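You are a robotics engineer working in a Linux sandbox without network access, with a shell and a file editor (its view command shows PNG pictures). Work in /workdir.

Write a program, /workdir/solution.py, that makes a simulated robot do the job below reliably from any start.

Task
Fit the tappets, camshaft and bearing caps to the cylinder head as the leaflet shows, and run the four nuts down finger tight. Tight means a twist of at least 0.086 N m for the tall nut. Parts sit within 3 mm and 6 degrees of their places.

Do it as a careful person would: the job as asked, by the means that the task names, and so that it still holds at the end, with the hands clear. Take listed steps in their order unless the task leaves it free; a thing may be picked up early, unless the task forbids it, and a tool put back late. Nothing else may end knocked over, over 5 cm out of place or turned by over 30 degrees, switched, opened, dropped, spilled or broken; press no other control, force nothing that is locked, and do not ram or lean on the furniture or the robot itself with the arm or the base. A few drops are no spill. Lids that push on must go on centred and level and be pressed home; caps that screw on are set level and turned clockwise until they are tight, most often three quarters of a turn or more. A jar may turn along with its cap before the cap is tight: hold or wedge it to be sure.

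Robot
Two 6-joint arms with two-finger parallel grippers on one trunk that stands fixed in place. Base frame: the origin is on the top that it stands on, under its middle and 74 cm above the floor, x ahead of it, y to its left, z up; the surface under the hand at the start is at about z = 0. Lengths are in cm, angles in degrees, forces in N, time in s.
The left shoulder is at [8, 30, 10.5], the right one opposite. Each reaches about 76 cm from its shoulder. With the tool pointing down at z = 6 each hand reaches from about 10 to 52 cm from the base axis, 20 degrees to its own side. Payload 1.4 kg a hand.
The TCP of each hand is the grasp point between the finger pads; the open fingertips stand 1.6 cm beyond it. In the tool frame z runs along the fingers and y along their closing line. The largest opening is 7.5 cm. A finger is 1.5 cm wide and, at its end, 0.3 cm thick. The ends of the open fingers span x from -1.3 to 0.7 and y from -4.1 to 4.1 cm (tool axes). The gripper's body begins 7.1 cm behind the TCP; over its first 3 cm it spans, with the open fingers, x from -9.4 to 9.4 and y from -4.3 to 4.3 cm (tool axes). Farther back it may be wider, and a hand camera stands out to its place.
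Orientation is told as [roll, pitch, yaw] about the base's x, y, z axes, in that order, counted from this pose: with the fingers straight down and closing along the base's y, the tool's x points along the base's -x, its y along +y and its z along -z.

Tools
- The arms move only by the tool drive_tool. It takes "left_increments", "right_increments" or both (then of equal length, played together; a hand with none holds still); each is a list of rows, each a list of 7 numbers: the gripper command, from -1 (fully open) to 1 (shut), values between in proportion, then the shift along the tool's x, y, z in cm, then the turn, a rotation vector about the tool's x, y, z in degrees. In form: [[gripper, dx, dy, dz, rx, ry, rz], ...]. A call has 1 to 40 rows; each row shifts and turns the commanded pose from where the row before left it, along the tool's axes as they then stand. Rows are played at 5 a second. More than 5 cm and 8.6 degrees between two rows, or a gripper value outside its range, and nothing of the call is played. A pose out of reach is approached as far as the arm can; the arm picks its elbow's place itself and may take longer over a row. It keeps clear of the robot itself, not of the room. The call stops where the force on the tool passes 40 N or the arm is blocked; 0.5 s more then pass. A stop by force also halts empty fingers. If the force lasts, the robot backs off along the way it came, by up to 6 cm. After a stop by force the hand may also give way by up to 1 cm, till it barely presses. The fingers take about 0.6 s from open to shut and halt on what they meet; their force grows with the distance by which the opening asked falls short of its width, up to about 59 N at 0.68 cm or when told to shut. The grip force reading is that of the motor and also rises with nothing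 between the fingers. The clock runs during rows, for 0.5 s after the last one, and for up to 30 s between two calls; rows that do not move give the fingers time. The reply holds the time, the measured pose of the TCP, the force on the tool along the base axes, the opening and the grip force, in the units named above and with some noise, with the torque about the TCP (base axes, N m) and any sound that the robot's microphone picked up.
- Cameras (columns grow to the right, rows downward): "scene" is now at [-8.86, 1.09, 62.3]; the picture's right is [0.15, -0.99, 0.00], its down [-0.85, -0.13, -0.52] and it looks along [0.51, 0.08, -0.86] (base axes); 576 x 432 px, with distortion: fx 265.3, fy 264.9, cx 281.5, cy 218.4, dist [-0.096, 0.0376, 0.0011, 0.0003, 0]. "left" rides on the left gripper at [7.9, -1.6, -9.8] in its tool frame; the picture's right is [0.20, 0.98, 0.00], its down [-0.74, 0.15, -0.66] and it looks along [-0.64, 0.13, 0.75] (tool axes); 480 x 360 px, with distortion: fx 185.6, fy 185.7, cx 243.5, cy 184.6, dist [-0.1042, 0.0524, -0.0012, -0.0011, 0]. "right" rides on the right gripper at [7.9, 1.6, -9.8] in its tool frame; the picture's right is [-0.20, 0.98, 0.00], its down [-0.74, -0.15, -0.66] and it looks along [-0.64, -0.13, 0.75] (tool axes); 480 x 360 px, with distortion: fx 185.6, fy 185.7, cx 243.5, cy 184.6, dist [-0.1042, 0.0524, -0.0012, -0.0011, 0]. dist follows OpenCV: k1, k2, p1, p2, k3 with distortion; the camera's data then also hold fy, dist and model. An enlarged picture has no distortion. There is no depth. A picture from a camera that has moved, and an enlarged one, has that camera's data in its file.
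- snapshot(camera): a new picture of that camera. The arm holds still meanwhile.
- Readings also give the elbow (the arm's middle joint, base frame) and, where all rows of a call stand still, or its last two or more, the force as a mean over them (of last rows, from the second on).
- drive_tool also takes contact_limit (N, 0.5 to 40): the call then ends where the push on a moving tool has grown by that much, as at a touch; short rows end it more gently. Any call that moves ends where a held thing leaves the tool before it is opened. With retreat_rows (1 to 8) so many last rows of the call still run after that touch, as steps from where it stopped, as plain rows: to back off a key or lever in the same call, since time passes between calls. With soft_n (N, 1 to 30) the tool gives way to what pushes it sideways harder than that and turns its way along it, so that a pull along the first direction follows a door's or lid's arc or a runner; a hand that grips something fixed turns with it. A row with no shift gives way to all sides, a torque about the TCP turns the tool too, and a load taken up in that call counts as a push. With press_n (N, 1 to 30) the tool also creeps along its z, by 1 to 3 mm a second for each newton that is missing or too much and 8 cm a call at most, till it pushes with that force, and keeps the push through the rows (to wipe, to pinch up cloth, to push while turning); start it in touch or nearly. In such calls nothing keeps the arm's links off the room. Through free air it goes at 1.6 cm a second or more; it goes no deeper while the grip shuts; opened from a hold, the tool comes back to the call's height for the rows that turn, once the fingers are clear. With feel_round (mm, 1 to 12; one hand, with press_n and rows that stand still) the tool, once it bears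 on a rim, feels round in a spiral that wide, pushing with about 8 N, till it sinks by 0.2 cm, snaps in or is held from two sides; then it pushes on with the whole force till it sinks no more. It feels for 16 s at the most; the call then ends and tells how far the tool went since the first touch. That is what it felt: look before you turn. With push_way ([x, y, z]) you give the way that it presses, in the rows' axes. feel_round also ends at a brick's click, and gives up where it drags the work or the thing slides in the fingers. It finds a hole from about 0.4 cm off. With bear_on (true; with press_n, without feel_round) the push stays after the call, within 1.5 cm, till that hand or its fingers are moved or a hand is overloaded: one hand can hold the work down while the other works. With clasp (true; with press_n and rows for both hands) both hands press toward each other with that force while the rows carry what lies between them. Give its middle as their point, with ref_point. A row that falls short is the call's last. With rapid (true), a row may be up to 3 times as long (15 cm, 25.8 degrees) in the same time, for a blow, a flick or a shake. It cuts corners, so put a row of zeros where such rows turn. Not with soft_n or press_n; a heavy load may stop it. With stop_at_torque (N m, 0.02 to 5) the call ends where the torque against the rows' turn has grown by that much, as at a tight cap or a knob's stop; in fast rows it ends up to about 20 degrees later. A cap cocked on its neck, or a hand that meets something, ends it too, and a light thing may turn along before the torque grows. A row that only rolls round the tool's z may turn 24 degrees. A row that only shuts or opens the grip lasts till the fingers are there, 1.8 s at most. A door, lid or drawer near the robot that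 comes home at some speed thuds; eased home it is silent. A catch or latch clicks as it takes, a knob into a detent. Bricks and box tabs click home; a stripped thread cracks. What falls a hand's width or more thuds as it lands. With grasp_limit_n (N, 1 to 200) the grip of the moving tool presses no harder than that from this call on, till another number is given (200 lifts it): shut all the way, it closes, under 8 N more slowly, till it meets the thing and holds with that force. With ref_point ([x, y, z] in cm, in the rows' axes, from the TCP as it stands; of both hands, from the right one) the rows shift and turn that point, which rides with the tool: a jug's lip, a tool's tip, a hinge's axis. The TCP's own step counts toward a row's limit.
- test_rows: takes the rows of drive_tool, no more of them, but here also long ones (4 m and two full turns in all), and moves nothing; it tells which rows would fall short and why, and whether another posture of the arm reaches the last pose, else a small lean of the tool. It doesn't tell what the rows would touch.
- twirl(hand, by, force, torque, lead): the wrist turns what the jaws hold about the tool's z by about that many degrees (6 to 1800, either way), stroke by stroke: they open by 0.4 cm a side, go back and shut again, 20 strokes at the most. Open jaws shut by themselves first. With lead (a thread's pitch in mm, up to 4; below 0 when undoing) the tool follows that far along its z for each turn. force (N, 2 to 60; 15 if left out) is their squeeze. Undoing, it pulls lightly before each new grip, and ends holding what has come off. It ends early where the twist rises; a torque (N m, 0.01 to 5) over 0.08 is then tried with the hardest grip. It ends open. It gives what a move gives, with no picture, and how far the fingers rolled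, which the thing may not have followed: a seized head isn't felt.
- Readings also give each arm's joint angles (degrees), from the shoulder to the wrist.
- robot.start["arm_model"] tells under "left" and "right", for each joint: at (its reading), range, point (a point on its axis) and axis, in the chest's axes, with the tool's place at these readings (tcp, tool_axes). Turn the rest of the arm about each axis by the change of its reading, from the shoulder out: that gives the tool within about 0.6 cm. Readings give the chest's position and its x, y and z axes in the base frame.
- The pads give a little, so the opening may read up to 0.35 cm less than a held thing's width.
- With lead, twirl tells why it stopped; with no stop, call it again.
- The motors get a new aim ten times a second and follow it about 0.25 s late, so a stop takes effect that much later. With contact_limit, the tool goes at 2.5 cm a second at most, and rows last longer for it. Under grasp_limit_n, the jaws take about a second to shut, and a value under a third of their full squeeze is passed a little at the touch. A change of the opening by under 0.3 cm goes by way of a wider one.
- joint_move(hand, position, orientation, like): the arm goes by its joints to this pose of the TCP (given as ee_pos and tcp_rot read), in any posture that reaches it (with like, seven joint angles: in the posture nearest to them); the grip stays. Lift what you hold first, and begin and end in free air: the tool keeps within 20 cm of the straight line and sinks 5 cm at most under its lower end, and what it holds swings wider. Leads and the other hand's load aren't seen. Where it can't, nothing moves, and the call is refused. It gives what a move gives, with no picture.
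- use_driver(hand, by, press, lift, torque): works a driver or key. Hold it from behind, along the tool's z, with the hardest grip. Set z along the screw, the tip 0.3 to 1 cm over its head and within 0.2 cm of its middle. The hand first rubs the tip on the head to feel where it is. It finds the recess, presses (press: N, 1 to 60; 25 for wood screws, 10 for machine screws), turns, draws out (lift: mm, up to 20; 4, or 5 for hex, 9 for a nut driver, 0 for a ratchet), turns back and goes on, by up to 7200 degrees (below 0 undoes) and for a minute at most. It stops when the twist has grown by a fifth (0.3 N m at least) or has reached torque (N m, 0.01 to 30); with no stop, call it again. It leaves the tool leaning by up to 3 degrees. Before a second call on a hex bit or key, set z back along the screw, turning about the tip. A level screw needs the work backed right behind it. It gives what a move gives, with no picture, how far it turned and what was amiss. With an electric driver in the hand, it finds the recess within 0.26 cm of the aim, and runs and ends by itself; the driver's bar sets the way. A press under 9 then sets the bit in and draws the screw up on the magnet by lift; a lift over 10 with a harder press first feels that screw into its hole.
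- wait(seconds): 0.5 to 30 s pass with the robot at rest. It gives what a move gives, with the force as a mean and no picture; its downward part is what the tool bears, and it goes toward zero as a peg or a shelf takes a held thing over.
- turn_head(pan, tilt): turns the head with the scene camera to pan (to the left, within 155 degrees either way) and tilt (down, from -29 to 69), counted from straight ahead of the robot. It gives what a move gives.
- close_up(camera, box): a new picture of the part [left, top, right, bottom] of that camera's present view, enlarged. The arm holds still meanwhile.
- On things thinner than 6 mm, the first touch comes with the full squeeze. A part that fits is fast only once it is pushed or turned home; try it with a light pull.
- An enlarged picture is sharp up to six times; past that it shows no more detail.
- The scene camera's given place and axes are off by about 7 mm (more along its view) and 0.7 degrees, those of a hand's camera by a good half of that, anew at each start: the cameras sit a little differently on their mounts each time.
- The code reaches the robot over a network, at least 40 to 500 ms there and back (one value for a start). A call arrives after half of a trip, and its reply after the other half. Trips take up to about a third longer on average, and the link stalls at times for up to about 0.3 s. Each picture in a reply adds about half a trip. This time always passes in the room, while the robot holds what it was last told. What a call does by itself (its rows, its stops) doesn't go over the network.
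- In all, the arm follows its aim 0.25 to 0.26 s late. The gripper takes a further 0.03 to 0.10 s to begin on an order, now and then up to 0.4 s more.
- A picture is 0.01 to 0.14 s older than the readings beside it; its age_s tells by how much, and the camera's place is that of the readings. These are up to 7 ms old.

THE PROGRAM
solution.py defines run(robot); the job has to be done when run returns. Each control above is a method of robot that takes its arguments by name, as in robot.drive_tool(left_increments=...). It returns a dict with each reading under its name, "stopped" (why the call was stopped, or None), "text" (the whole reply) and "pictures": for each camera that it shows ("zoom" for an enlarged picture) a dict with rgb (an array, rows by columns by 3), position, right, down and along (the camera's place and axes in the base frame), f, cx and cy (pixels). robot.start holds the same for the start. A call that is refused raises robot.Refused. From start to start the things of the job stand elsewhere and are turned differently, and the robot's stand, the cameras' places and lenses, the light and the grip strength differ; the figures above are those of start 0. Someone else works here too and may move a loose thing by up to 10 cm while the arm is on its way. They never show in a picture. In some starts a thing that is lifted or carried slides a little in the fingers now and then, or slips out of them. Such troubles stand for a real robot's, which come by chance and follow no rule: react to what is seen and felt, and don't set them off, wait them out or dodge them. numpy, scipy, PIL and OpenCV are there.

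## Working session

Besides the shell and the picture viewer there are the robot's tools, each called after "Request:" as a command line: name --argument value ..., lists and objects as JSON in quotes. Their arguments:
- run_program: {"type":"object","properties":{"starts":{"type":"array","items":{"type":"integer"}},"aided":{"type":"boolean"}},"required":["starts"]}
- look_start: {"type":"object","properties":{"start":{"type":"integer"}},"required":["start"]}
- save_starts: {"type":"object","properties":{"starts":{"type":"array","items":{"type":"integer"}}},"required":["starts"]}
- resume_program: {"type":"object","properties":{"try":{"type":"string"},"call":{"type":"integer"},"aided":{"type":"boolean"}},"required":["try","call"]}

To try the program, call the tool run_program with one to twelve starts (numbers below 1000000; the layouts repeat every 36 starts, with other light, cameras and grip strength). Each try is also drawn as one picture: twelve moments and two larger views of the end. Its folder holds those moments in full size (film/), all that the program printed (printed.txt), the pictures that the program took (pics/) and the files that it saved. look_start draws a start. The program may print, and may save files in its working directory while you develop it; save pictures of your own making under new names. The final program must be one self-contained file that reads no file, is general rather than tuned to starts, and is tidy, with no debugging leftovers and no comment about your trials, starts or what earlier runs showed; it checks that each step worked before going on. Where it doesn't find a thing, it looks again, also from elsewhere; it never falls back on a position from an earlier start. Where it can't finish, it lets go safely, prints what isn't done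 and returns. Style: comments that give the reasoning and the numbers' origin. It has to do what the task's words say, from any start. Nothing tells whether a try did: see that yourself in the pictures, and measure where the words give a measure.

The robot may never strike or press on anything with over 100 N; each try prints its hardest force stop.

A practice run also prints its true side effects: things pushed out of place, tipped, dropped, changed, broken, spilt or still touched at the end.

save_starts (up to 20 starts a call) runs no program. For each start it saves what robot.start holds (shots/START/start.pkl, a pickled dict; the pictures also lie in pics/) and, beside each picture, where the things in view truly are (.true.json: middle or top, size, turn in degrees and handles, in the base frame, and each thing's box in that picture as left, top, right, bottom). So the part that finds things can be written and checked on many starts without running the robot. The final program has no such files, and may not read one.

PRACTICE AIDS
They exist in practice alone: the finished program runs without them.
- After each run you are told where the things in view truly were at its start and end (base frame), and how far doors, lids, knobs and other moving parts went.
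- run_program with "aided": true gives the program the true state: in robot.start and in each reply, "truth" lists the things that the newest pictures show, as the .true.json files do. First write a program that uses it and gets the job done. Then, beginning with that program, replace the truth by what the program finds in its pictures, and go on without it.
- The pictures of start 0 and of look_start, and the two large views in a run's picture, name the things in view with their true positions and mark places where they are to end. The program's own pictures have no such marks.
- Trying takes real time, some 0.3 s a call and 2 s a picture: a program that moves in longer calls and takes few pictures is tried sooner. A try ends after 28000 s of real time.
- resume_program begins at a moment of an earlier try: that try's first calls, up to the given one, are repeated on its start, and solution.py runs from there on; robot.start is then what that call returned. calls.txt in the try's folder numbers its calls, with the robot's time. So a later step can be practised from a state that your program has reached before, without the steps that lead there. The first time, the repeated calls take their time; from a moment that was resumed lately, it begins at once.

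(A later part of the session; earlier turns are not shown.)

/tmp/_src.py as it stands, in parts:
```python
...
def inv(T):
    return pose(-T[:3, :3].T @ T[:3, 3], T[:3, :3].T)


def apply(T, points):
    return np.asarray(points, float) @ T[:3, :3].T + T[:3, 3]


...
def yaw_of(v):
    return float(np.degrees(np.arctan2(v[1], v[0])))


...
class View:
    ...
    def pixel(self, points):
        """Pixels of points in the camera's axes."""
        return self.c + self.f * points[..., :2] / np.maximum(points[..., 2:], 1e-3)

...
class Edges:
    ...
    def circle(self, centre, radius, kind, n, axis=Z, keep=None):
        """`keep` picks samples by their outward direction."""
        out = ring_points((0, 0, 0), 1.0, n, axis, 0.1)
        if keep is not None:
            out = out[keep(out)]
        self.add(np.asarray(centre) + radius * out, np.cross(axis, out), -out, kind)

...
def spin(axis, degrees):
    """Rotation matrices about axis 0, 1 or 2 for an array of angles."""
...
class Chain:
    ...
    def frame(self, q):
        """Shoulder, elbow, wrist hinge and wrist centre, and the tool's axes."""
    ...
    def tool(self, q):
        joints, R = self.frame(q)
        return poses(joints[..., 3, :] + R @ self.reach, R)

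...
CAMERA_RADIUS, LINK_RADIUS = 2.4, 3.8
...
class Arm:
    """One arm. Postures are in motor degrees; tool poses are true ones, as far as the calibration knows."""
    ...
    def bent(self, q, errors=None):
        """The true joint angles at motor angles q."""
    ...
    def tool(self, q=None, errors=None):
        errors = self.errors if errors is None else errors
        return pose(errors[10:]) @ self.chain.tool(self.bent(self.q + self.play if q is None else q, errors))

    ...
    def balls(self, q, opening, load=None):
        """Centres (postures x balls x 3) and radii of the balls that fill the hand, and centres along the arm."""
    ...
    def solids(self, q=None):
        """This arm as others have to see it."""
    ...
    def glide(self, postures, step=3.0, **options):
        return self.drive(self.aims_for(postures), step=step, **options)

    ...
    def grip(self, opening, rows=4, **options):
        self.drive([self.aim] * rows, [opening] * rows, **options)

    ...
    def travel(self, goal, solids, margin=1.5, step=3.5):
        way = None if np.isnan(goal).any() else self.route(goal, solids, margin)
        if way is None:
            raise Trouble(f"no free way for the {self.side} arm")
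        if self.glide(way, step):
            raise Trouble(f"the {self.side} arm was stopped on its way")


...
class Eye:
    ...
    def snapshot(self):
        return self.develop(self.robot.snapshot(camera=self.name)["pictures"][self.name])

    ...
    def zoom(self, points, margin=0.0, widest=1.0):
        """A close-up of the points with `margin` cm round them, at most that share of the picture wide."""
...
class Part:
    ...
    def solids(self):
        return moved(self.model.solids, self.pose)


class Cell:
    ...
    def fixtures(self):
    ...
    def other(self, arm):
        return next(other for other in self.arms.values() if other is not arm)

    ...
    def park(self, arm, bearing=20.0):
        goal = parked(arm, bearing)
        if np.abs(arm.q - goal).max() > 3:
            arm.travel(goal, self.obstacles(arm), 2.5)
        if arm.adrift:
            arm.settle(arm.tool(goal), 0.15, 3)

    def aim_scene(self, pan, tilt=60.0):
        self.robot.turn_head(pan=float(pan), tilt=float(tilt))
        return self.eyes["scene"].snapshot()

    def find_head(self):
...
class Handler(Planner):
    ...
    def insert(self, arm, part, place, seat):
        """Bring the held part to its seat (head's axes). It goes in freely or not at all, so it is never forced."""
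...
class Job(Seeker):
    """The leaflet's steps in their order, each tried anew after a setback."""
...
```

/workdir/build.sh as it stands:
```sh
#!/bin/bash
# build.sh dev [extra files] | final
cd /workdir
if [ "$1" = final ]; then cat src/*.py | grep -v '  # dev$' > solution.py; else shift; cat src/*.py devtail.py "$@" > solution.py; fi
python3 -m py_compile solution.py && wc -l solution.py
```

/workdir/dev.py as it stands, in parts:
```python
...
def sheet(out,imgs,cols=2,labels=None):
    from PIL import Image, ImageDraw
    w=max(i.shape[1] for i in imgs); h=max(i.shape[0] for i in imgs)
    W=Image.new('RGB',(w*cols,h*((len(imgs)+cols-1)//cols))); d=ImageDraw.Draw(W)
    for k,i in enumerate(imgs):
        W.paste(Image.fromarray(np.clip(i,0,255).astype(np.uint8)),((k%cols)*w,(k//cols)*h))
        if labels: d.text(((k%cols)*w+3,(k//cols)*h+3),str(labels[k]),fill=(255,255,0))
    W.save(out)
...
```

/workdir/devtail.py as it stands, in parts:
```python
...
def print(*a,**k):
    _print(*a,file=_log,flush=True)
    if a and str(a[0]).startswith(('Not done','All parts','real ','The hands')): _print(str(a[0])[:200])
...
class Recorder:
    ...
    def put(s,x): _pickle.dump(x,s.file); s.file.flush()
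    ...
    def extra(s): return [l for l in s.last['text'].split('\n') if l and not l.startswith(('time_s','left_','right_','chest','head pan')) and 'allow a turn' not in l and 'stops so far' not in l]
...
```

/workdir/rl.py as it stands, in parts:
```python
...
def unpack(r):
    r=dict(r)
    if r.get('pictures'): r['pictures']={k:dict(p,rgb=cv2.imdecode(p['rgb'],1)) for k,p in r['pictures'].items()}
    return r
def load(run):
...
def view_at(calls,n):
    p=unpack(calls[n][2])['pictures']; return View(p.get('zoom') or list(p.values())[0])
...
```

```bash
cd /workdir && cat > t63.py <<'E'
import pickle,numpy as np,glob,re
np.set_printoptions(precision=2,suppress=True,linewidth=220)
D={(d[0],d[1]):d for d in pickle.load(open('/tmp/drives.pkl','rb'))}
rows=[]
for f in glob.glob('runs/02[2-9]_start*/dev.txt'):
    run=f.split('/')[1]
    for l in open(f):
        m=re.match(r'\s+(\d+) stage err \[(.*?)\] \[(.*?)\] F \[(.*?)\]',l)
        if m and (run,int(m[1])) in D:
            d=D[run,int(m[1])]; e=np.array(m[2].split(),float); p=np.array(d[4]); b=np.array([6,30 if d[2]=='left' else -30])
            r=p[:2]-b; R=np.linalg.norm(r); q=np.array(d[3])
            rows.append((R,run,m[1],d[2][0],p,e[:2]@r/R,e[2],q[[0,1,3,4,5,6]].round(),np.array(d[5])))
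rows.sort(key=lambda x:x[0])
for r in rows:
    if r[0]<17.3: print('%.1f'%r[0],*r[1:5],'out %.2f up %.2f'%r[5:7],r[7],r[8])
E
python3 t63.py | cut -c1-200 | head -120
```

```text
8.3 027_start39 507 r [ 13.17 -34.27   2.61] out -0.06 up 0.42 [-44.  -9. 143.  67.  93.  38.] [0.5 0.1 8.1]
8.5 027_start39 505 r [ 13.36 -34.2    3.7 ] out -0.17 up 0.03 [-44. -10. 141.  70.  92.  38.] [ 1.7 -0.7  2.7]
9.6 023_start11 297 l [14.79 33.82  2.47] out -0.09 up -0.00 [-37.  -3. 139.  65.  88.  22.] [ 1.1 -2.3  2.3]
9.7 028_start83 304 l [15.01 33.62  2.32] out -0.25 up 0.12 [-28.  12. 132.  70.  92.  21.] [ 0.4 -0.7  1.7]
9.7 023_start11 295 l [15.03 33.59  3.83] out -0.05 up -0.06 [-36.  -5. 137.  69.  88.  22.] [ 2.2 -1.   2.2]
10.0 028_start83 302 l [15.39 33.42  3.77] out -0.12 up 0.13 [-27.  10. 130.  74.  91.  22.] [ 1.2 -1.2  1.8]
11.8 028_start75 256 r [ 17.76 -30.45   3.37] out -0.18 up -0.12 [-10. -29. 146.  63.  98.  62.] [-1.4 -0.6  0.1]
11.8 027_start39 395 r [ 17.77 -30.46   3.6 ] out -0.16 up 0.04 [-10. -29. 146.  64.  98.  62.] [0.9 1.  3. ]
11.8 028_start75 258 r [ 17.81 -30.41   1.85] out -0.14 up -0.15 [-10. -28. 149.  59.  98.  63.] [-1.5 -1.7  1.8]
11.9 027_start39 397 r [ 17.85 -30.4    2.19] out -0.11 up 0.08 [ -9. -28. 148.  60.  98.  63.] [-0.2 -1.1  2.3]
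12.8 025_start1 720 r [ 18.75 -30.83   3.99] out -0.02 up -0.11 [-12. -14. 138.  62.  90.  26.] [ 0.7 -1.1  2.6]
12.8 025_start1 722 r [ 18.8  -30.79   2.56] out -0.04 up -0.04 [-11. -12. 140.  59.  91.  26.] [ 0.6 -1.2  2.7]
13.1 027_start50 596 l [18.44 26.    4.15] out -0.01 up -0.05 [  6. -24. 142.  60.  90.  35.] [1.  1.7 2.2]
13.1 027_start50 598 l [18.47 25.98  2.59] out -0.06 up -0.12 [  7. -23. 145.  56.  90.  35.] [1.  1.5 3.7]
13.6 026_start38 155 r [ 17.21 -22.36   3.29] out -0.06 up -0.09 [ 80.  -4. 144.  62. 114. -44.] [ 2.1 -2.5  2.5]
13.6 026_start38 157 r [ 17.21 -22.24   2.25] out -0.09 up 0.35 [ 81.  -3. 146.  58. 116. -42.] [-1.3  1.7  6.3]
14.0 026_start41 366 l [16.98 21.37  3.06] out -0.15 up 0.05 [ 75.   1. 139.  63. 111. -36.] [ 0.4 -0.3  2.4]
14.0 027_start39 170 r [ 14.03 -18.55   2.76] out -0.23 up -0.18 [ 44. -14. 140.  58.  90.  38.] [-2.2 -0.2  0. ]
14.0 026_start41 368 l [17.   21.26  1.99] out -0.29 up 0.64 [ 77.   2. 141.  58. 113. -33.] [-2.  -3.1  7.2]
14.1 027_start39 168 r [ 14.18 -18.48   4.22] out -0.03 up -0.22 [ 44. -15. 137.  62.  90.  38.] [1.  1.9 2.9]
14.2 028_start74 273 l [ 9.79 16.34  3.8 ] out -0.20 up -0.09 [ 66. -30. 146.  56.  94.  44.] [3.8 1.5 4.2]
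14.2 028_start74 178 r [ 19.07 -35.56   4.14] out -0.23 up 0.03 [-26. -24. 142.  58.  96.  35.] [1.2 0.2 2.3]
14.2 028_start74 275 l [ 9.73 16.28  2.36] out -0.14 up -0.13 [ 66. -29. 149.  51.  93.  43.] [-0.3  0.6  3.5]
14.3 028_start74 180 r [ 19.19 -35.54   2.62] out -0.14 up 0.02 [-26. -22. 144.  53.  96.  34.] [0.3 2.7 1. ]
14.5 023_start17 384 r [ 17.36 -20.98   4.78] out -0.04 up 0.08 [ 42. -32. 144.  63.  78. -82.] [ 1.9 -1.   1.5]
14.5 023_start17 386 r [ 17.32 -20.92   3.11] out -0.09 up -0.11 [ 42. -31. 147.  59.  78. -82.] [ 0.8 -0.8  2. ]
14.5 028_start83 1349 l [ 3.77 15.65  4.09] out -0.12 up 0.45 [ 65.   1. 135.  65.  69.  31.] [-2.2  0.6  5.9]
14.7 028_start83 1248 l [ 0.65 16.26  4.04] out 0.48 up 0.03 [127. -25. 143.  67. 118. 105.] [-1.  -0.9  2.9]
14.8 023_start11 1052 l [ 2.32 15.69  3.53] out -0.19 up -0.17 [ 96.  -2. 131.  63.  85.   9.] [1.6 2.4 0.3]
14.9 028_start85 849 l [20.39 26.21  2.12] out -0.16 up -0.00 [ 16. -29. 149.  49. 100.  39.] [ 1.8 -2.   2.3]
14.9 026_start41 585 r [ 17.33 -39.67   3.56] out -0.60 up 0.14 [-63.  19. 123.  74.  76.  24.] [-0.8 -0.2  1.6]
14.9 023_start11 1054 l [ 2.29 15.56  2.26] out -0.10 up 0.06 [ 96.  -1. 133.  59.  85.   9.] [1.7 2.6 1.6]
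14.9 028_start85 847 l [20.44 26.28  3.6 ] out -0.13 up -0.02 [ 16. -30. 146.  53. 101.  39.] [1.  0.9 2. ]
14.9 028_start83 1351 l [ 3.86 15.23  2.08] out 0.24 up -0.01 [ 66.   5. 137.  60.  69.  30.] [-3.7 -2.   4.4]
15.0 026_start14 317 l [11.49 16.    3.3 ] out -0.17 up 0.38 [ 24.  -9. 147.  58.  64.  56.] [-0.5 -0.6  3.8]
15.2 028_start83 1250 l [ 0.17 16.    3.18] out 0.93 up 0.58 [128. -26. 146.  63. 118. 105.] [-5.  -3.6  5.9]
15.2 026_start14 319 l [11.59 15.9   1.92] out -0.04 up 0.38 [ 25.  -7. 148.  54.  65.  57.] [1.7 1.8 1.6]
15.2 023_start4 283 r [ 18.39 -21.2    2.45] out -0.15 up -0.16 [ 35. -25. 146.  52. 100.  48.] [-0.8  0.3  0.8]
15.2 023_start4 281 r [ 18.36 -21.07   3.99] out -0.08 up -0.13 [ 35. -26. 143.  56. 100.  48.] [-0.5  2.1  2.4]
15.3 028_start83 1274 l [ 1.75 15.35  4.48] out 0.50 up 0.25 [105. -31. 144.  59. 103.  74.] [-0.2 -1.2  2.6]
15.3 026_start41 587 r [ 17.53 -40.     2.32] out -0.22 up 0.45 [-63.  23. 122.  72.  76.  25.] [-5.   4.4  3.4]
15.4 027_start45 711 r [ 21.2  -32.26   1.99] out -0.12 up -0.05 [-15. -23. 146.  55.  98.  78.] [ 0.5 -1.   2.2]
15.4 023_start0 535 l [21.4  31.03  3.6 ] out -0.04 up -0.05 [ -9. -23. 142.  55.  96.  47.] [-1.2  1.7  1.5]
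15.5 028_start83 1309 l [ 0.7  15.45  4.13] out 0.48 up 0.14 [140. -24. 146.  59. 103. -70.] [-4.3  0.4  2.3]
15.5 023_start0 537 l [21.49 30.93  2.1 ] out 0.03 up -0.03 [ -9. -21. 145.  51.  96.  48.] [-0.2 -0.2  3.8]
15.6 023_start11 238 r [ 19.54 -37.69   4.31] out -0.11 up -0.05 [-38. -17. 138.  58.  89.  30.] [ 0.7 -1.2  1.9]
15.6 028_start83 1276 l [ 1.69 14.99  3.87] out 0.86 up 1.09 [105. -33. 147.  56. 103.  74.] [-3.9 -2.2 11.5]
15.6 023_start11 240 r [ 19.58 -37.73   2.73] out -0.07 up -0.08 [-38. -15. 140.  53.  90.  30.] [-0.8 -1.8  1.7]
15.7 027_start45 709 r [ 21.5  -32.31   3.44] out 0.17 up -0.12 [-16. -23. 143.  59.  98.  78.] [-0.1 -1.2  3.5]
15.8 028_start83 1311 l [ 0.45 15.17  3.46] out 0.82 up 0.96 [140. -24. 148.  56. 103. -70.] [-5.2 -0.6 13. ]
15.9 026_start41 399 r [ 19.85 -22.22   7.93] out 0.05 up 0.15 [ 30. -32. 137.  60.  98.  31.] [0.3 0.9 3.4]
15.9 026_start41 397 r [ 19.87 -22.19   9.51] out 0.11 up 0.23 [ 29. -32. 133.  63.  98.  31.] [1.1 2.5 2.6]
15.9 023_start4 400 r [ 15.19 -17.     2.59] out -0.00 up 0.67 [  7.  -3. 148.  60.  61.  78.] [ 1.3 -5.2 11.6]
16.0 023_start4 398 r [ 15.34 -16.99   3.49] out -0.26 up -0.12 [  8.  -4. 146.  63.  62.  79.] [ 1.3 -1.3  1.4]
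16.2 027_start45 468 r [ 10.15 -14.37   3.85] out -0.23 up 0.07 [ 71. -21. 141.  53.  94.  28.] [1.  2.  2.5]
16.3 023_start9 405 r [ 10.01 -14.25   2.24] out -0.08 up -0.18 [ 72. -19. 143.  49.  94.  29.] [-0.1 -0.4  1.7]
16.3 027_start45 470 r [ 10.22 -14.28   2.36] out -0.15 up 0.04 [ 72. -19. 143.  49.  94.  28.] [-0.3 -0.7  1.7]
16.3 023_start9 403 r [ 10.18 -14.26   3.8 ] out -0.11 up -0.02 [ 72. -21. 140.  53.  94.  29.] [ 1.4 -0.2  2.1]
16.4 026_start14 149 l [22.3  31.52  1.48] out -0.15 up -0.04 [-31.  12. 130.  62.  74.  38.] [-2.3  2.8  5. ]
16.4 026_start14 147 l [22.33 31.56  2.96] out -0.13 up -0.09 [-32.   9. 130.  65.  73.  37.] [-1.1  2.9  0.7]
16.7 026_start38 110 r [ 18.53 -18.94   8.06] out -0.13 up 0.01 [ 41. -23. 132.  62.  95.  22.] [3.1 0.6 1.5]
16.8 028_start82 898 l [13.43 14.93  3.42] out -0.13 up -0.01 [ 61. -20. 141.  53.  99.  51.] [ 2.1 -0.9  1.8]
16.8 028_start82 900 l [13.5  14.95  1.89] out -0.14 up -0.06 [ 60. -19. 144.  49.  98.  50.] [-2.2 -1.6  2.1]
17.0 026_start38 108 r [ 18.89 -18.96   9.39] out -0.14 up -0.22 [ 40. -22. 128.  65.  95.  21.] [ 0.2 -0.2  3.5]
17.1 027_start39 790 r [ 23.01 -31.34   4.01] out -0.04 up 0.07 [-39.  13. 129.  68.  65.  41.] [-0.9  1.4  3. ]
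17.1 027_start39 792 r [ 23.03 -31.38   2.42] out -0.04 up 0.02 [-39.  15. 131.  64.  65.  41.] [0.2 0.1 1.8]
```

```bash
cd /workdir && cat e13.py | head -30; python3 - <<'E'
import sys; sys.path.insert(0,'/workdir')
from rl import *
calls,fits=load('028:83')
print(calls[1349][2]['text']); print(calls[1263][2]['text'][-600:])
E
cat > e14.py <<'E'

def run(robot):
    robot=Recorder(robot); job=Job(robot)
    for arm in job.arms.values(): job.park(arm)
    job.find_head()
    arm=job.arms['left']; other=job.arms['right']
    arm.grip(3.34,2)
    for qs in ([[-65,-8,125,80,111,-31],[-65,-2,133,70,111,-31],[-65,1,135,65,111,-31],[-66,5,137,60,111,-30]],
               [[-105,-33,130,76,77,-74],[-105,-33,140,66,77,-74],[-105,-31,144,59,77,-74]]):
        arm.travel(np.array(qs[0],float),job.fixtures())
        for q in qs[1:]:
            arm.glide([np.array(q,float)],1.0)
            print(robot.count,q,arm.q,robot.last['left_contact_force'],robot.extra())
        v=job.eyes['scene'].snapshot(); print('snap',robot.count)
        job.aim_scene(50,69); print('snap',robot.count)
        v=job.eyes['scene'].zoom(np.array([[5,20,8.],[15,8,20]]),10); print('zoom',robot.count)
        v=job.eyes['left'].snapshot(); print('left',robot.count)
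        arm.glide([np.array(qs[0],float)],1.0)
        job.park(arm)
E
./build.sh dev e14.py
```

```text
# ---- dev: practise righting caps: put a cap on its back or side on purpose, then let the program right it
def _script(robot):
    job=Job(robot); job.get_ready(); job.survey(); job.search_hidden(); job.unknown=[]
    home=Cap.righting; away=True; upset=False; n=0; cycle=0
    def _away(s,T):
        upright,side,back,end=(lie for lie,_ in s.lies); ways=home(s,T)
        if cycle%2: return [(ways[0][0],[(back,back)],[end,upright])]
        return [(ways[1][0],[(side,side)],[end]),(ways[0][0],[(end,end)],[upright])]
    while n<_ROLLS:
        try:
            if upset:
                job.recover()
                if job.missing(): job.survey(); job.search_hidden(); job.unknown=[]
            upset=False; n+=1
            for arm in job.arms.values(): job.park(arm)
            caps=[p for p in job.parts if p.model is job.cap]
            bad=[p for p in caps if not job.upright(p)]
            if not bad and not away: away=True; cycle+=1
            part=bad[0] if bad else caps[cycle%len(caps)]
            if bad and abs(part.pose[2,0])<0.5 and away: away=False; part.sure=0.0
            Cap.righting=_away if away else home
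            before=part.pose[2,:3]; move,outcome=job.plan_righting(part)
            if move is None: print('ROLL no plan',before); continue
            try: job.bring(part,move,None,outcome)
            finally:
                m=part.middle; t=[(t['tilt'],t['centre']) for t in robot.truth if 'cap' in t['name'] and np.linalg.norm(np.array(t['centre'])-m)<7]
                print('ROLL','away' if away else 'HOME','from',before.round(),'wanted',outcome[2,:3].round(),'believed',part.pose[2,:3].round(),'truth',t,'stop' if move.goal is None else '')
            job.setbacks=0
time_s: 1519.8
left_ee_pos: [3.77, 15.65, 4.09]
left_tcp_rot: [-6.3, 29.3, -32.1]
left_contact_force: [-2.2, 0.6, 5.9]
left_moment: [0.16, 0.04, -0.05]
left_opening: 3.34
left_finger_force: 0.1
left_joint angles: [65.3, 1.4, 0.0, 135.2, 65.3, 69.1, 30.7]
left_elbow: [7.1, 27.6, 36.91]
right_ee_pos: [26.09, -37.18, 16.23]
right_tcp_rot: [1.0, -24.6, -20.5]
right_contact_force: [1.1, 0.5, 0.1]
right_moment: [-0.04, 0.02, -0.01]
right_opening: 3.34
right_finger_force: 0.0
right_joint angles: [-20.4, -25.3, 0.0, 116.4, 64.3, 89.0, 0.1]
right_elbow: [-2.7, -26.8, 34.41]
left joints allow a turn about the tool's z of: [50.0, -30.0]
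the left forearm leant on something, up to 10 N
chest position: [-0.01, 0.0, 10.49]
chest axes: [[1.0, 0.0, 0.0001], [0.0, 1.0, 0.0], [-0.0001, 0.0, 1.0]]
head pan, tilt: [-0.1, 60.1]
pos: [2.23, 17.2, 7.24]
right_tcp_rot: [1.2, -29.1, 36.9]
right_contact_force: [1.7, -7.1, -2.7]
right_moment: [0.09, 0.05, 0.04]
right_opening: 3.34
right_finger_force: 0.1
right_joint angles: [98.9, 36.4, 0.0, 69.0, 58.7, 114.8, 58.1]
right_elbow: [3.29, -12.5, 31.79]
right hand out of reach, approached as far as the arm can: row 3 (row 3: the arm would meet the other arm; short by 1.1 cm and 0.0 degrees)
right joints allow a turn about the tool's z of: [60.0, 0.0]
chest position: [-0.01, 0.0, 10.49]
chest axes: [[1.0, 0.0, 0.0], [0.0, 1.0, 0.0], [0.0, 0.0, 1.0]]
head pan, tilt: [-0.1, 60.1]
2849 solution.py
```

Request:
run_program --starts '[83]' --aided true

```text
start 83: the program ran to its end; ended at 40 s after 33 calls; force stops 0; side effects: none; picture: runs/029_start83/film.png
truly, at the start (base frame, cm): small black tappet middle [36.3, -43.3, 1.3], turned 159.0 degrees; large bright tappet middle [25.0, -33.3, 1.3], turned -160.0 degrees; large bright tappet middle [35.1, 29.0, 1.3], turned -26.0 degrees; bearing cap middle [26.0, 21.6, 0.9], turned 104.0 degrees; bearing cap middle [41.7, -20.3, 0.9], turned -7.0 degrees; camshaft middle [43.6, 16.0, 2.0], turned 95.0 degrees; tall nut middle [3.6, 17.3, 0.7], turned -171.0 degrees; tall nut middle [43.6, -9.2, 0.7], turned 70.0 degrees; tall nut middle [16.0, -8.7, 0.7], turned 15.0 degrees; leaflet middle [61.9, 3.0, 13.3], turned -89.0 degrees
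truly, at the end (base frame, cm): small black tappet middle [36.3, -43.3, 1.3], turned 159.0 degrees; large bright tappet middle [25.0, -33.3, 1.3], turned -160.0 degrees; large bright tappet middle [35.1, 29.0, 1.3], turned -26.0 degrees; small black tappet middle [15.1, 32.9, 1.3], turned -130.0 degrees; bearing cap middle [26.0, 21.6, 0.9], turned 104.0 degrees; bearing cap middle [41.7, -20.3, 0.9], turned -7.0 degrees; camshaft middle [43.6, 16.0, 2.0], turned 95.0 degrees; tall nut middle [21.7, 40.6, 0.7], turned -24.0 degrees; tall nut middle [3.6, 17.3, 0.7], turned -171.0 degrees; tall nut middle [43.6, -9.2, 0.7], turned 70.0 degrees; tall nut middle [16.0, -8.7, 0.7], turned 15.0 degrees
```

```bash
cd /workdir && cat runs/029_start83/dev.txt | cut -c1-220; N=$(grep -E "^(snap|zoom|left)" runs/029_start83/dev.txt | awk '{print $2}' | tr '\n' ' '); python3 rl.py raw x1.0 c4 029:83 $N
```

```text
11 [-65, -2, 133, 70, 111, -31] [-65.25  -2.24 133.14  70.17 111.18 -31.02] [0.5, 0.1, 2.6] []
12 [-65, 1, 135, 65, 111, -31] [-64.78   1.19 135.16  65.13 111.15 -30.67] [0.5, -0.8, 2.4] []
   13 !! ['the left forearm leant on something, up to 8 N']
13 [-66, 5, 137, 60, 111, -30] [-65.96   4.95 136.96  60.30 110.96 -29.74] [1.9, -0.7, 1.7] ['the left forearm leant on something, up to 8 N']
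snap 14
snap 16
zoom 17
left 18
24 [-105, -33, 140, 66, 77, -74] [-105.42  -31.91  139.66   66.03   77.15  -74.59] [0.6, -1.3, 2.2] []
25 [-105, -31, 144, 59, 77, -74] [-104.79  -30.63  143.88   59.31   76.99  -73.87] [-0.8, 1.4, 2.4] []
snap 26
snap 28
zoom 29
left 30
```

View /workdir/v/a.png

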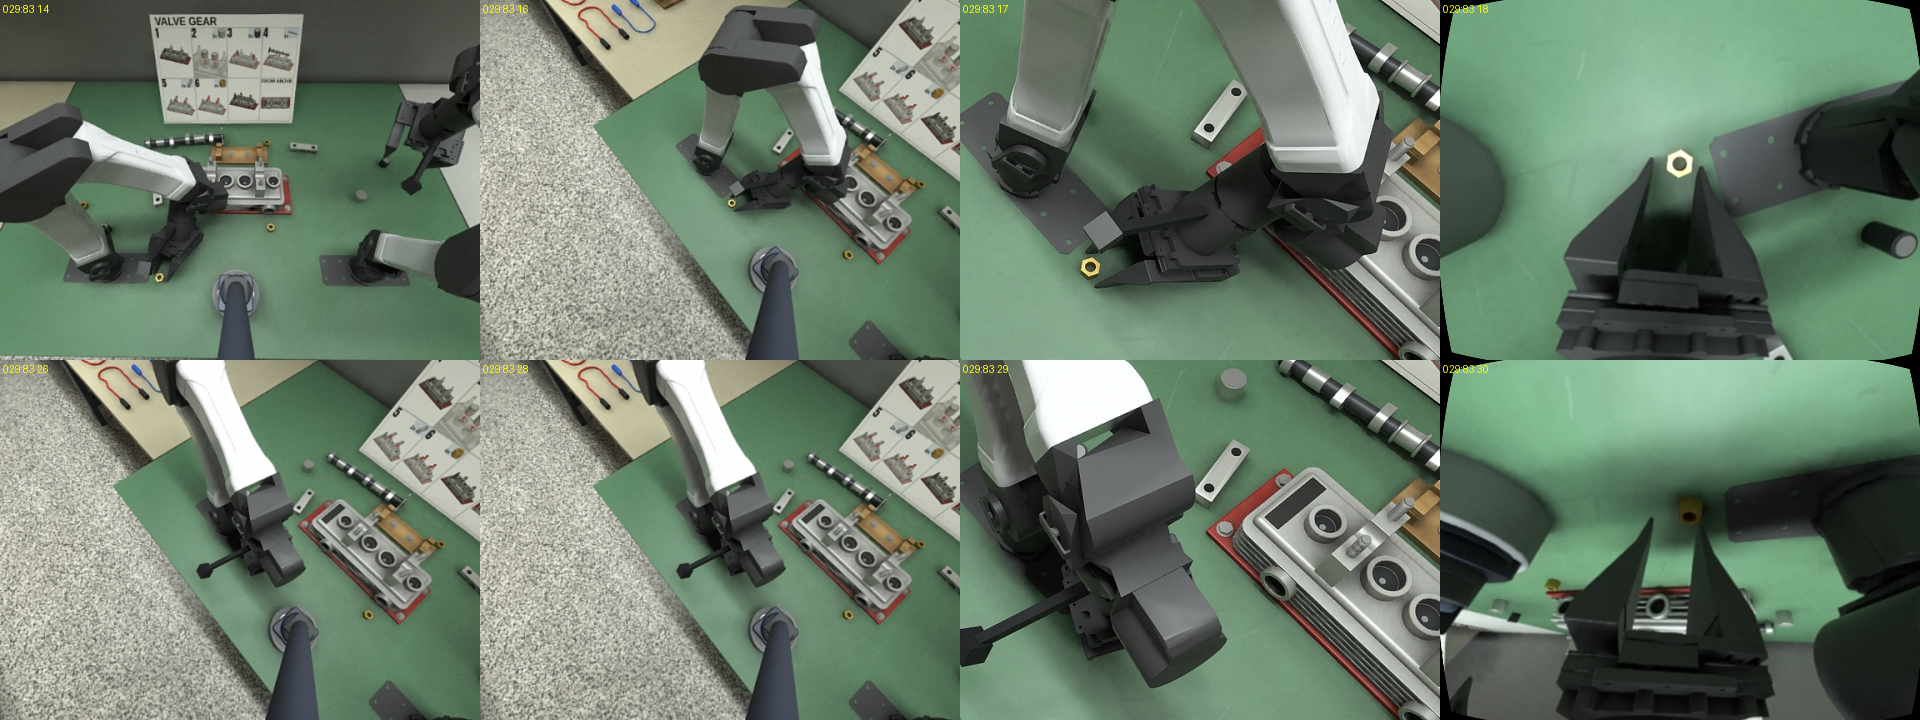

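```bash
cd /workdir && cat > e15.py <<'E'

def run(robot):
    robot=Recorder(robot); job=Job(robot)
    for arm in job.arms.values(): job.park(arm)
    job.find_head()
    arm=job.arms['left']; other=job.arms['right']
    arm.grip(3.34,2)
    for q in ([-10,5,85,85,90,0],[-45,10,80,85,90,0],[-45,10,80,85,55,0],[-80,0,90,85,90,0],[-10,5,85,0,90,0],[-10,5,85,0,90,90],[-10,5,85,0,60,-90]):
        arm.travel(np.array(q,float),job.fixtures())
        J=arm.chain.frame(arm.q)[0]
        job.aim_scene(yaw_of(J[3]+8*X),45)
        v=job.eyes['scene'].zoom(np.array([J[2],J[3],arm.tool()[:3,3]]),9); print('zoom',robot.count)
        robot.put(('fit',robot.count,dict(name='arm',q=arm.q,pose=v.pose,score=0)))
    # the other hand's camera sees it from the side
    arm.travel(np.array([-20,5,90,80,90,0],float),job.fixtures())
    for q in ([70,-20,110,10,90,0],[40,-5,100,5,130,0]):
        other.travel(np.array(q,float),job.fixtures()+arm.solids())
        J=arm.chain.frame(arm.q)[0]
        v=job.eyes['right'].snapshot(); print('snap',robot.count)
        robot.put(('fit',robot.count,dict(name='arm',q=arm.q,pose=v.pose,score=0)))
        try:
            v=job.eyes['right'].zoom(np.array([J[2],J[3],arm.tool()[:3,3]]),9); print('zoom',robot.count)
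            robot.put(('fit',robot.count,dict(name='arm',q=arm.q,pose=v.pose,score=0)))
        except Trouble: pass
E
./build.sh dev e15.py
```

```text
2854 solution.py
```

Request:
run_program --starts '[83]' --aided true

```text
start 83: the program ran to its end; ended at 54 s after 52 calls; force stops 0; side effects: none; picture: runs/030_start83/film.png
truly, at the start (base frame, cm): small black tappet middle [36.3, -43.3, 1.3], turned 159.0 degrees; large bright tappet middle [25.0, -33.3, 1.3], turned -160.0 degrees; large bright tappet middle [35.1, 29.0, 1.3], turned -26.0 degrees; bearing cap middle [26.0, 21.6, 0.9], turned 104.0 degrees; bearing cap middle [41.7, -20.3, 0.9], turned -7.0 degrees; camshaft middle [43.6, 16.0, 2.0], turned 95.0 degrees; tall nut middle [3.6, 17.3, 0.7], turned -171.0 degrees; tall nut middle [43.6, -9.2, 0.7], turned 70.0 degrees; tall nut middle [16.0, -8.7, 0.7], turned 15.0 degrees; leaflet middle [61.9, 3.0, 13.3], turned -89.0 degrees
truly, at the end (base frame, cm): large bright tappet middle [25.0, -33.3, 1.3], turned -160.0 degrees; large bright tappet middle [35.1, 29.0, 1.3], turned -26.0 degrees; small black tappet middle [15.1, 32.9, 1.3], turned -130.0 degrees; bearing cap middle [26.0, 21.6, 0.9], turned 104.0 degrees; bearing cap middle [41.7, -20.3, 0.9], turned -7.0 degrees; camshaft middle [43.6, 16.0, 2.0], turned 95.0 degrees; tall nut middle [3.6, 17.3, 0.7], turned -171.0 degrees; tall nut middle [43.6, -9.2, 0.7], turned 70.0 degrees; tall nut middle [16.0, -8.7, 0.7], turned 15.0 degrees; leaflet middle [61.9, 3.0, 13.3], turned -89.0 degrees
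```

```bash
cd /workdir && cat > t64.py <<'E'
from rl import *
calls,fits=load('030:83')
class R: pass
r=R(); r.start=unpack(calls[0][2]); arm=Arm(r,'left')
imgs=[];labels=[]
for f in fits:
    if f['name']!='arm': continue
    v=view_at(calls,f['n']); v.pose=f['pose']; s=640/v.size[0]
    im=cv2.resize(np.clip(v.rgb/255,0,1)**0.6*255,None,fx=s,fy=s).astype(np.uint8).copy()
    q=f['q']; J,Rr=arm.chain.frame(arm.bent(q)); ax=(Rr@spin(2,-q[5]))[:,0]
    def px(p): return tuple(int(x) for x in np.rint((v.pixel(apply(inv(v.pose),p))+.5)*s))
    def rad(p,r): return int(r*v.f*s/apply(inv(v.pose),p)[2])
    hand,radii,links=arm.balls(q,3.34)
    for p in links[0,6:]: cv2.circle(im,px(p),rad(p,LINK_RADIUS),(255,255,0),1)
    for p,rr in zip(hand[0],radii):
        if rr>1.5: cv2.circle(im,px(p),rad(p,rr),(0,255,255),1)
    if 'MOTOR' in G or len(sys.argv)>1:
        for k,rr in eval(sys.argv[1]): p=J[3]-k*ax; cv2.circle(im,px(p),rad(p,rr),(255,0,255),1)
    for k in range(-8,11,2): cv2.circle(im,px(J[3]-k*ax),3,(255,0,0) if k else (0,255,0),-1)
    imgs.append(im); labels.append('%d %s'%(f['n'],q.round()))
sheet('/workdir/v/a.png',imgs[:9],3,labels[:9]); sheet('/workdir/v/b.png',imgs[7:],2,labels[7:])
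E
python3 t64.py
```

```text
Traceback (most recent call last):
  File "/workdir/t64.py", line 14, in <module>
    for p in links[0,6:]: cv2.circle(im,px(p),rad(p,LINK_RADIUS),(255,255,0),1)
                          ~~~~~~~~~~^^^^^^^^^^^^^^^^^^^^^^^^^^^^^^^^^^^^^^^^^^^
cv2.error: OpenCV(4.12.0) /io/opencv/modules/imgproc/src/drawing.cpp:1912: error: (-215:Assertion failed) radius >= 0 && thickness <= MAX_THICKNESS && 0 <= shift && shift <= XY_SHIFT in function 'circle'
```

View /workdir/v/a.png

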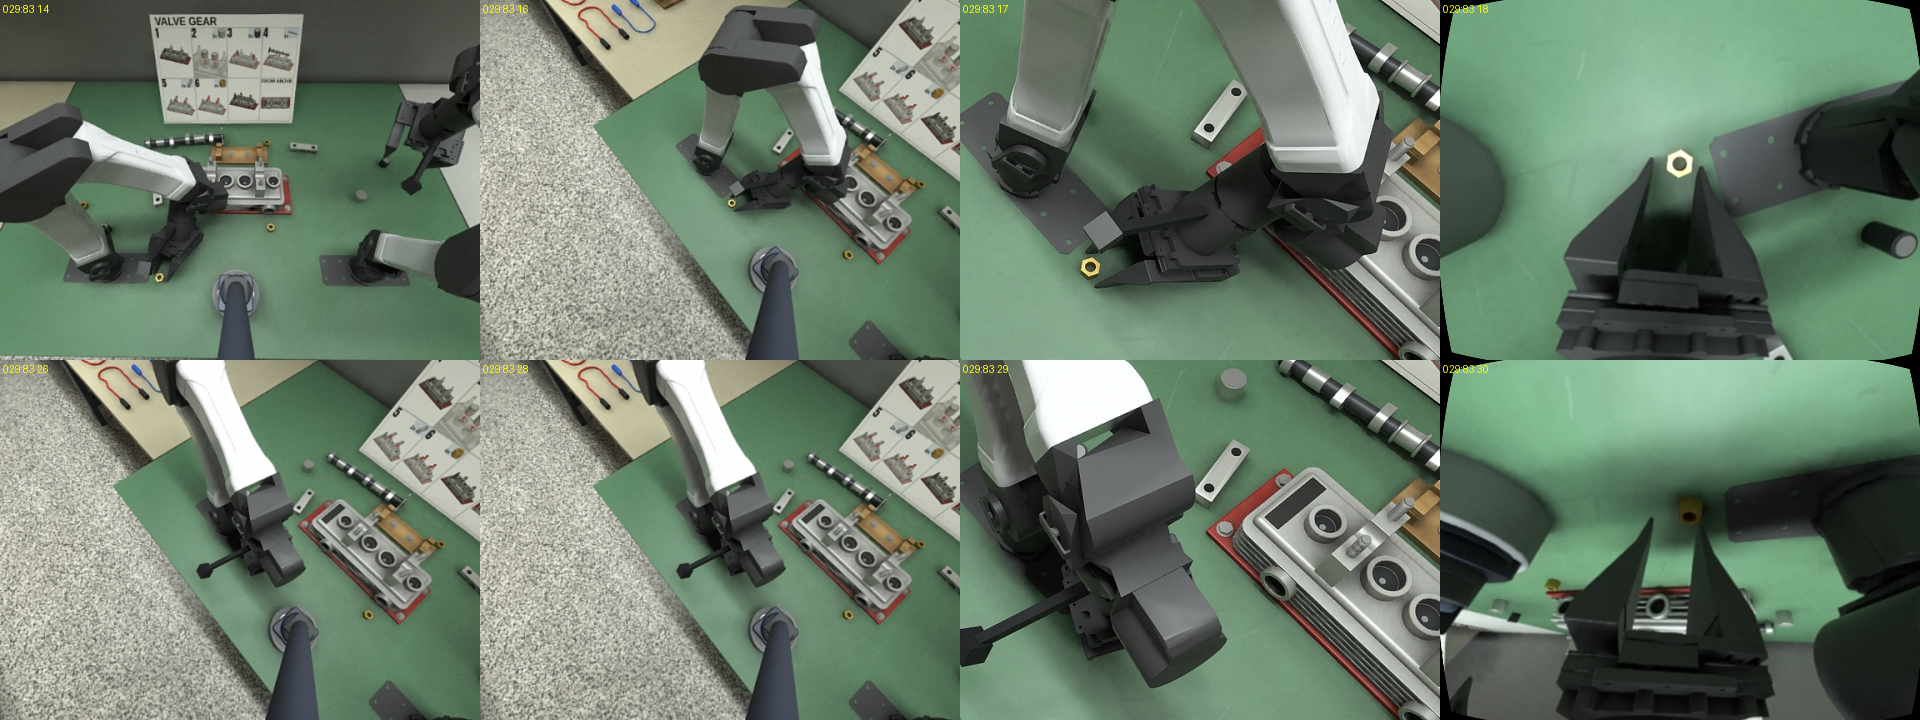

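```bash
cd /workdir && sed -i 's/def rad(p,r): return int(r\*v.f\*s\/apply(inv(v.pose),p)\[2\])/def rad(p,r): return int(np.clip(r*v.f*s\/max(apply(inv(v.pose),p)[2],1),0,2000))/' t64.py && python3 t64.py
```

```text
(no output)
```

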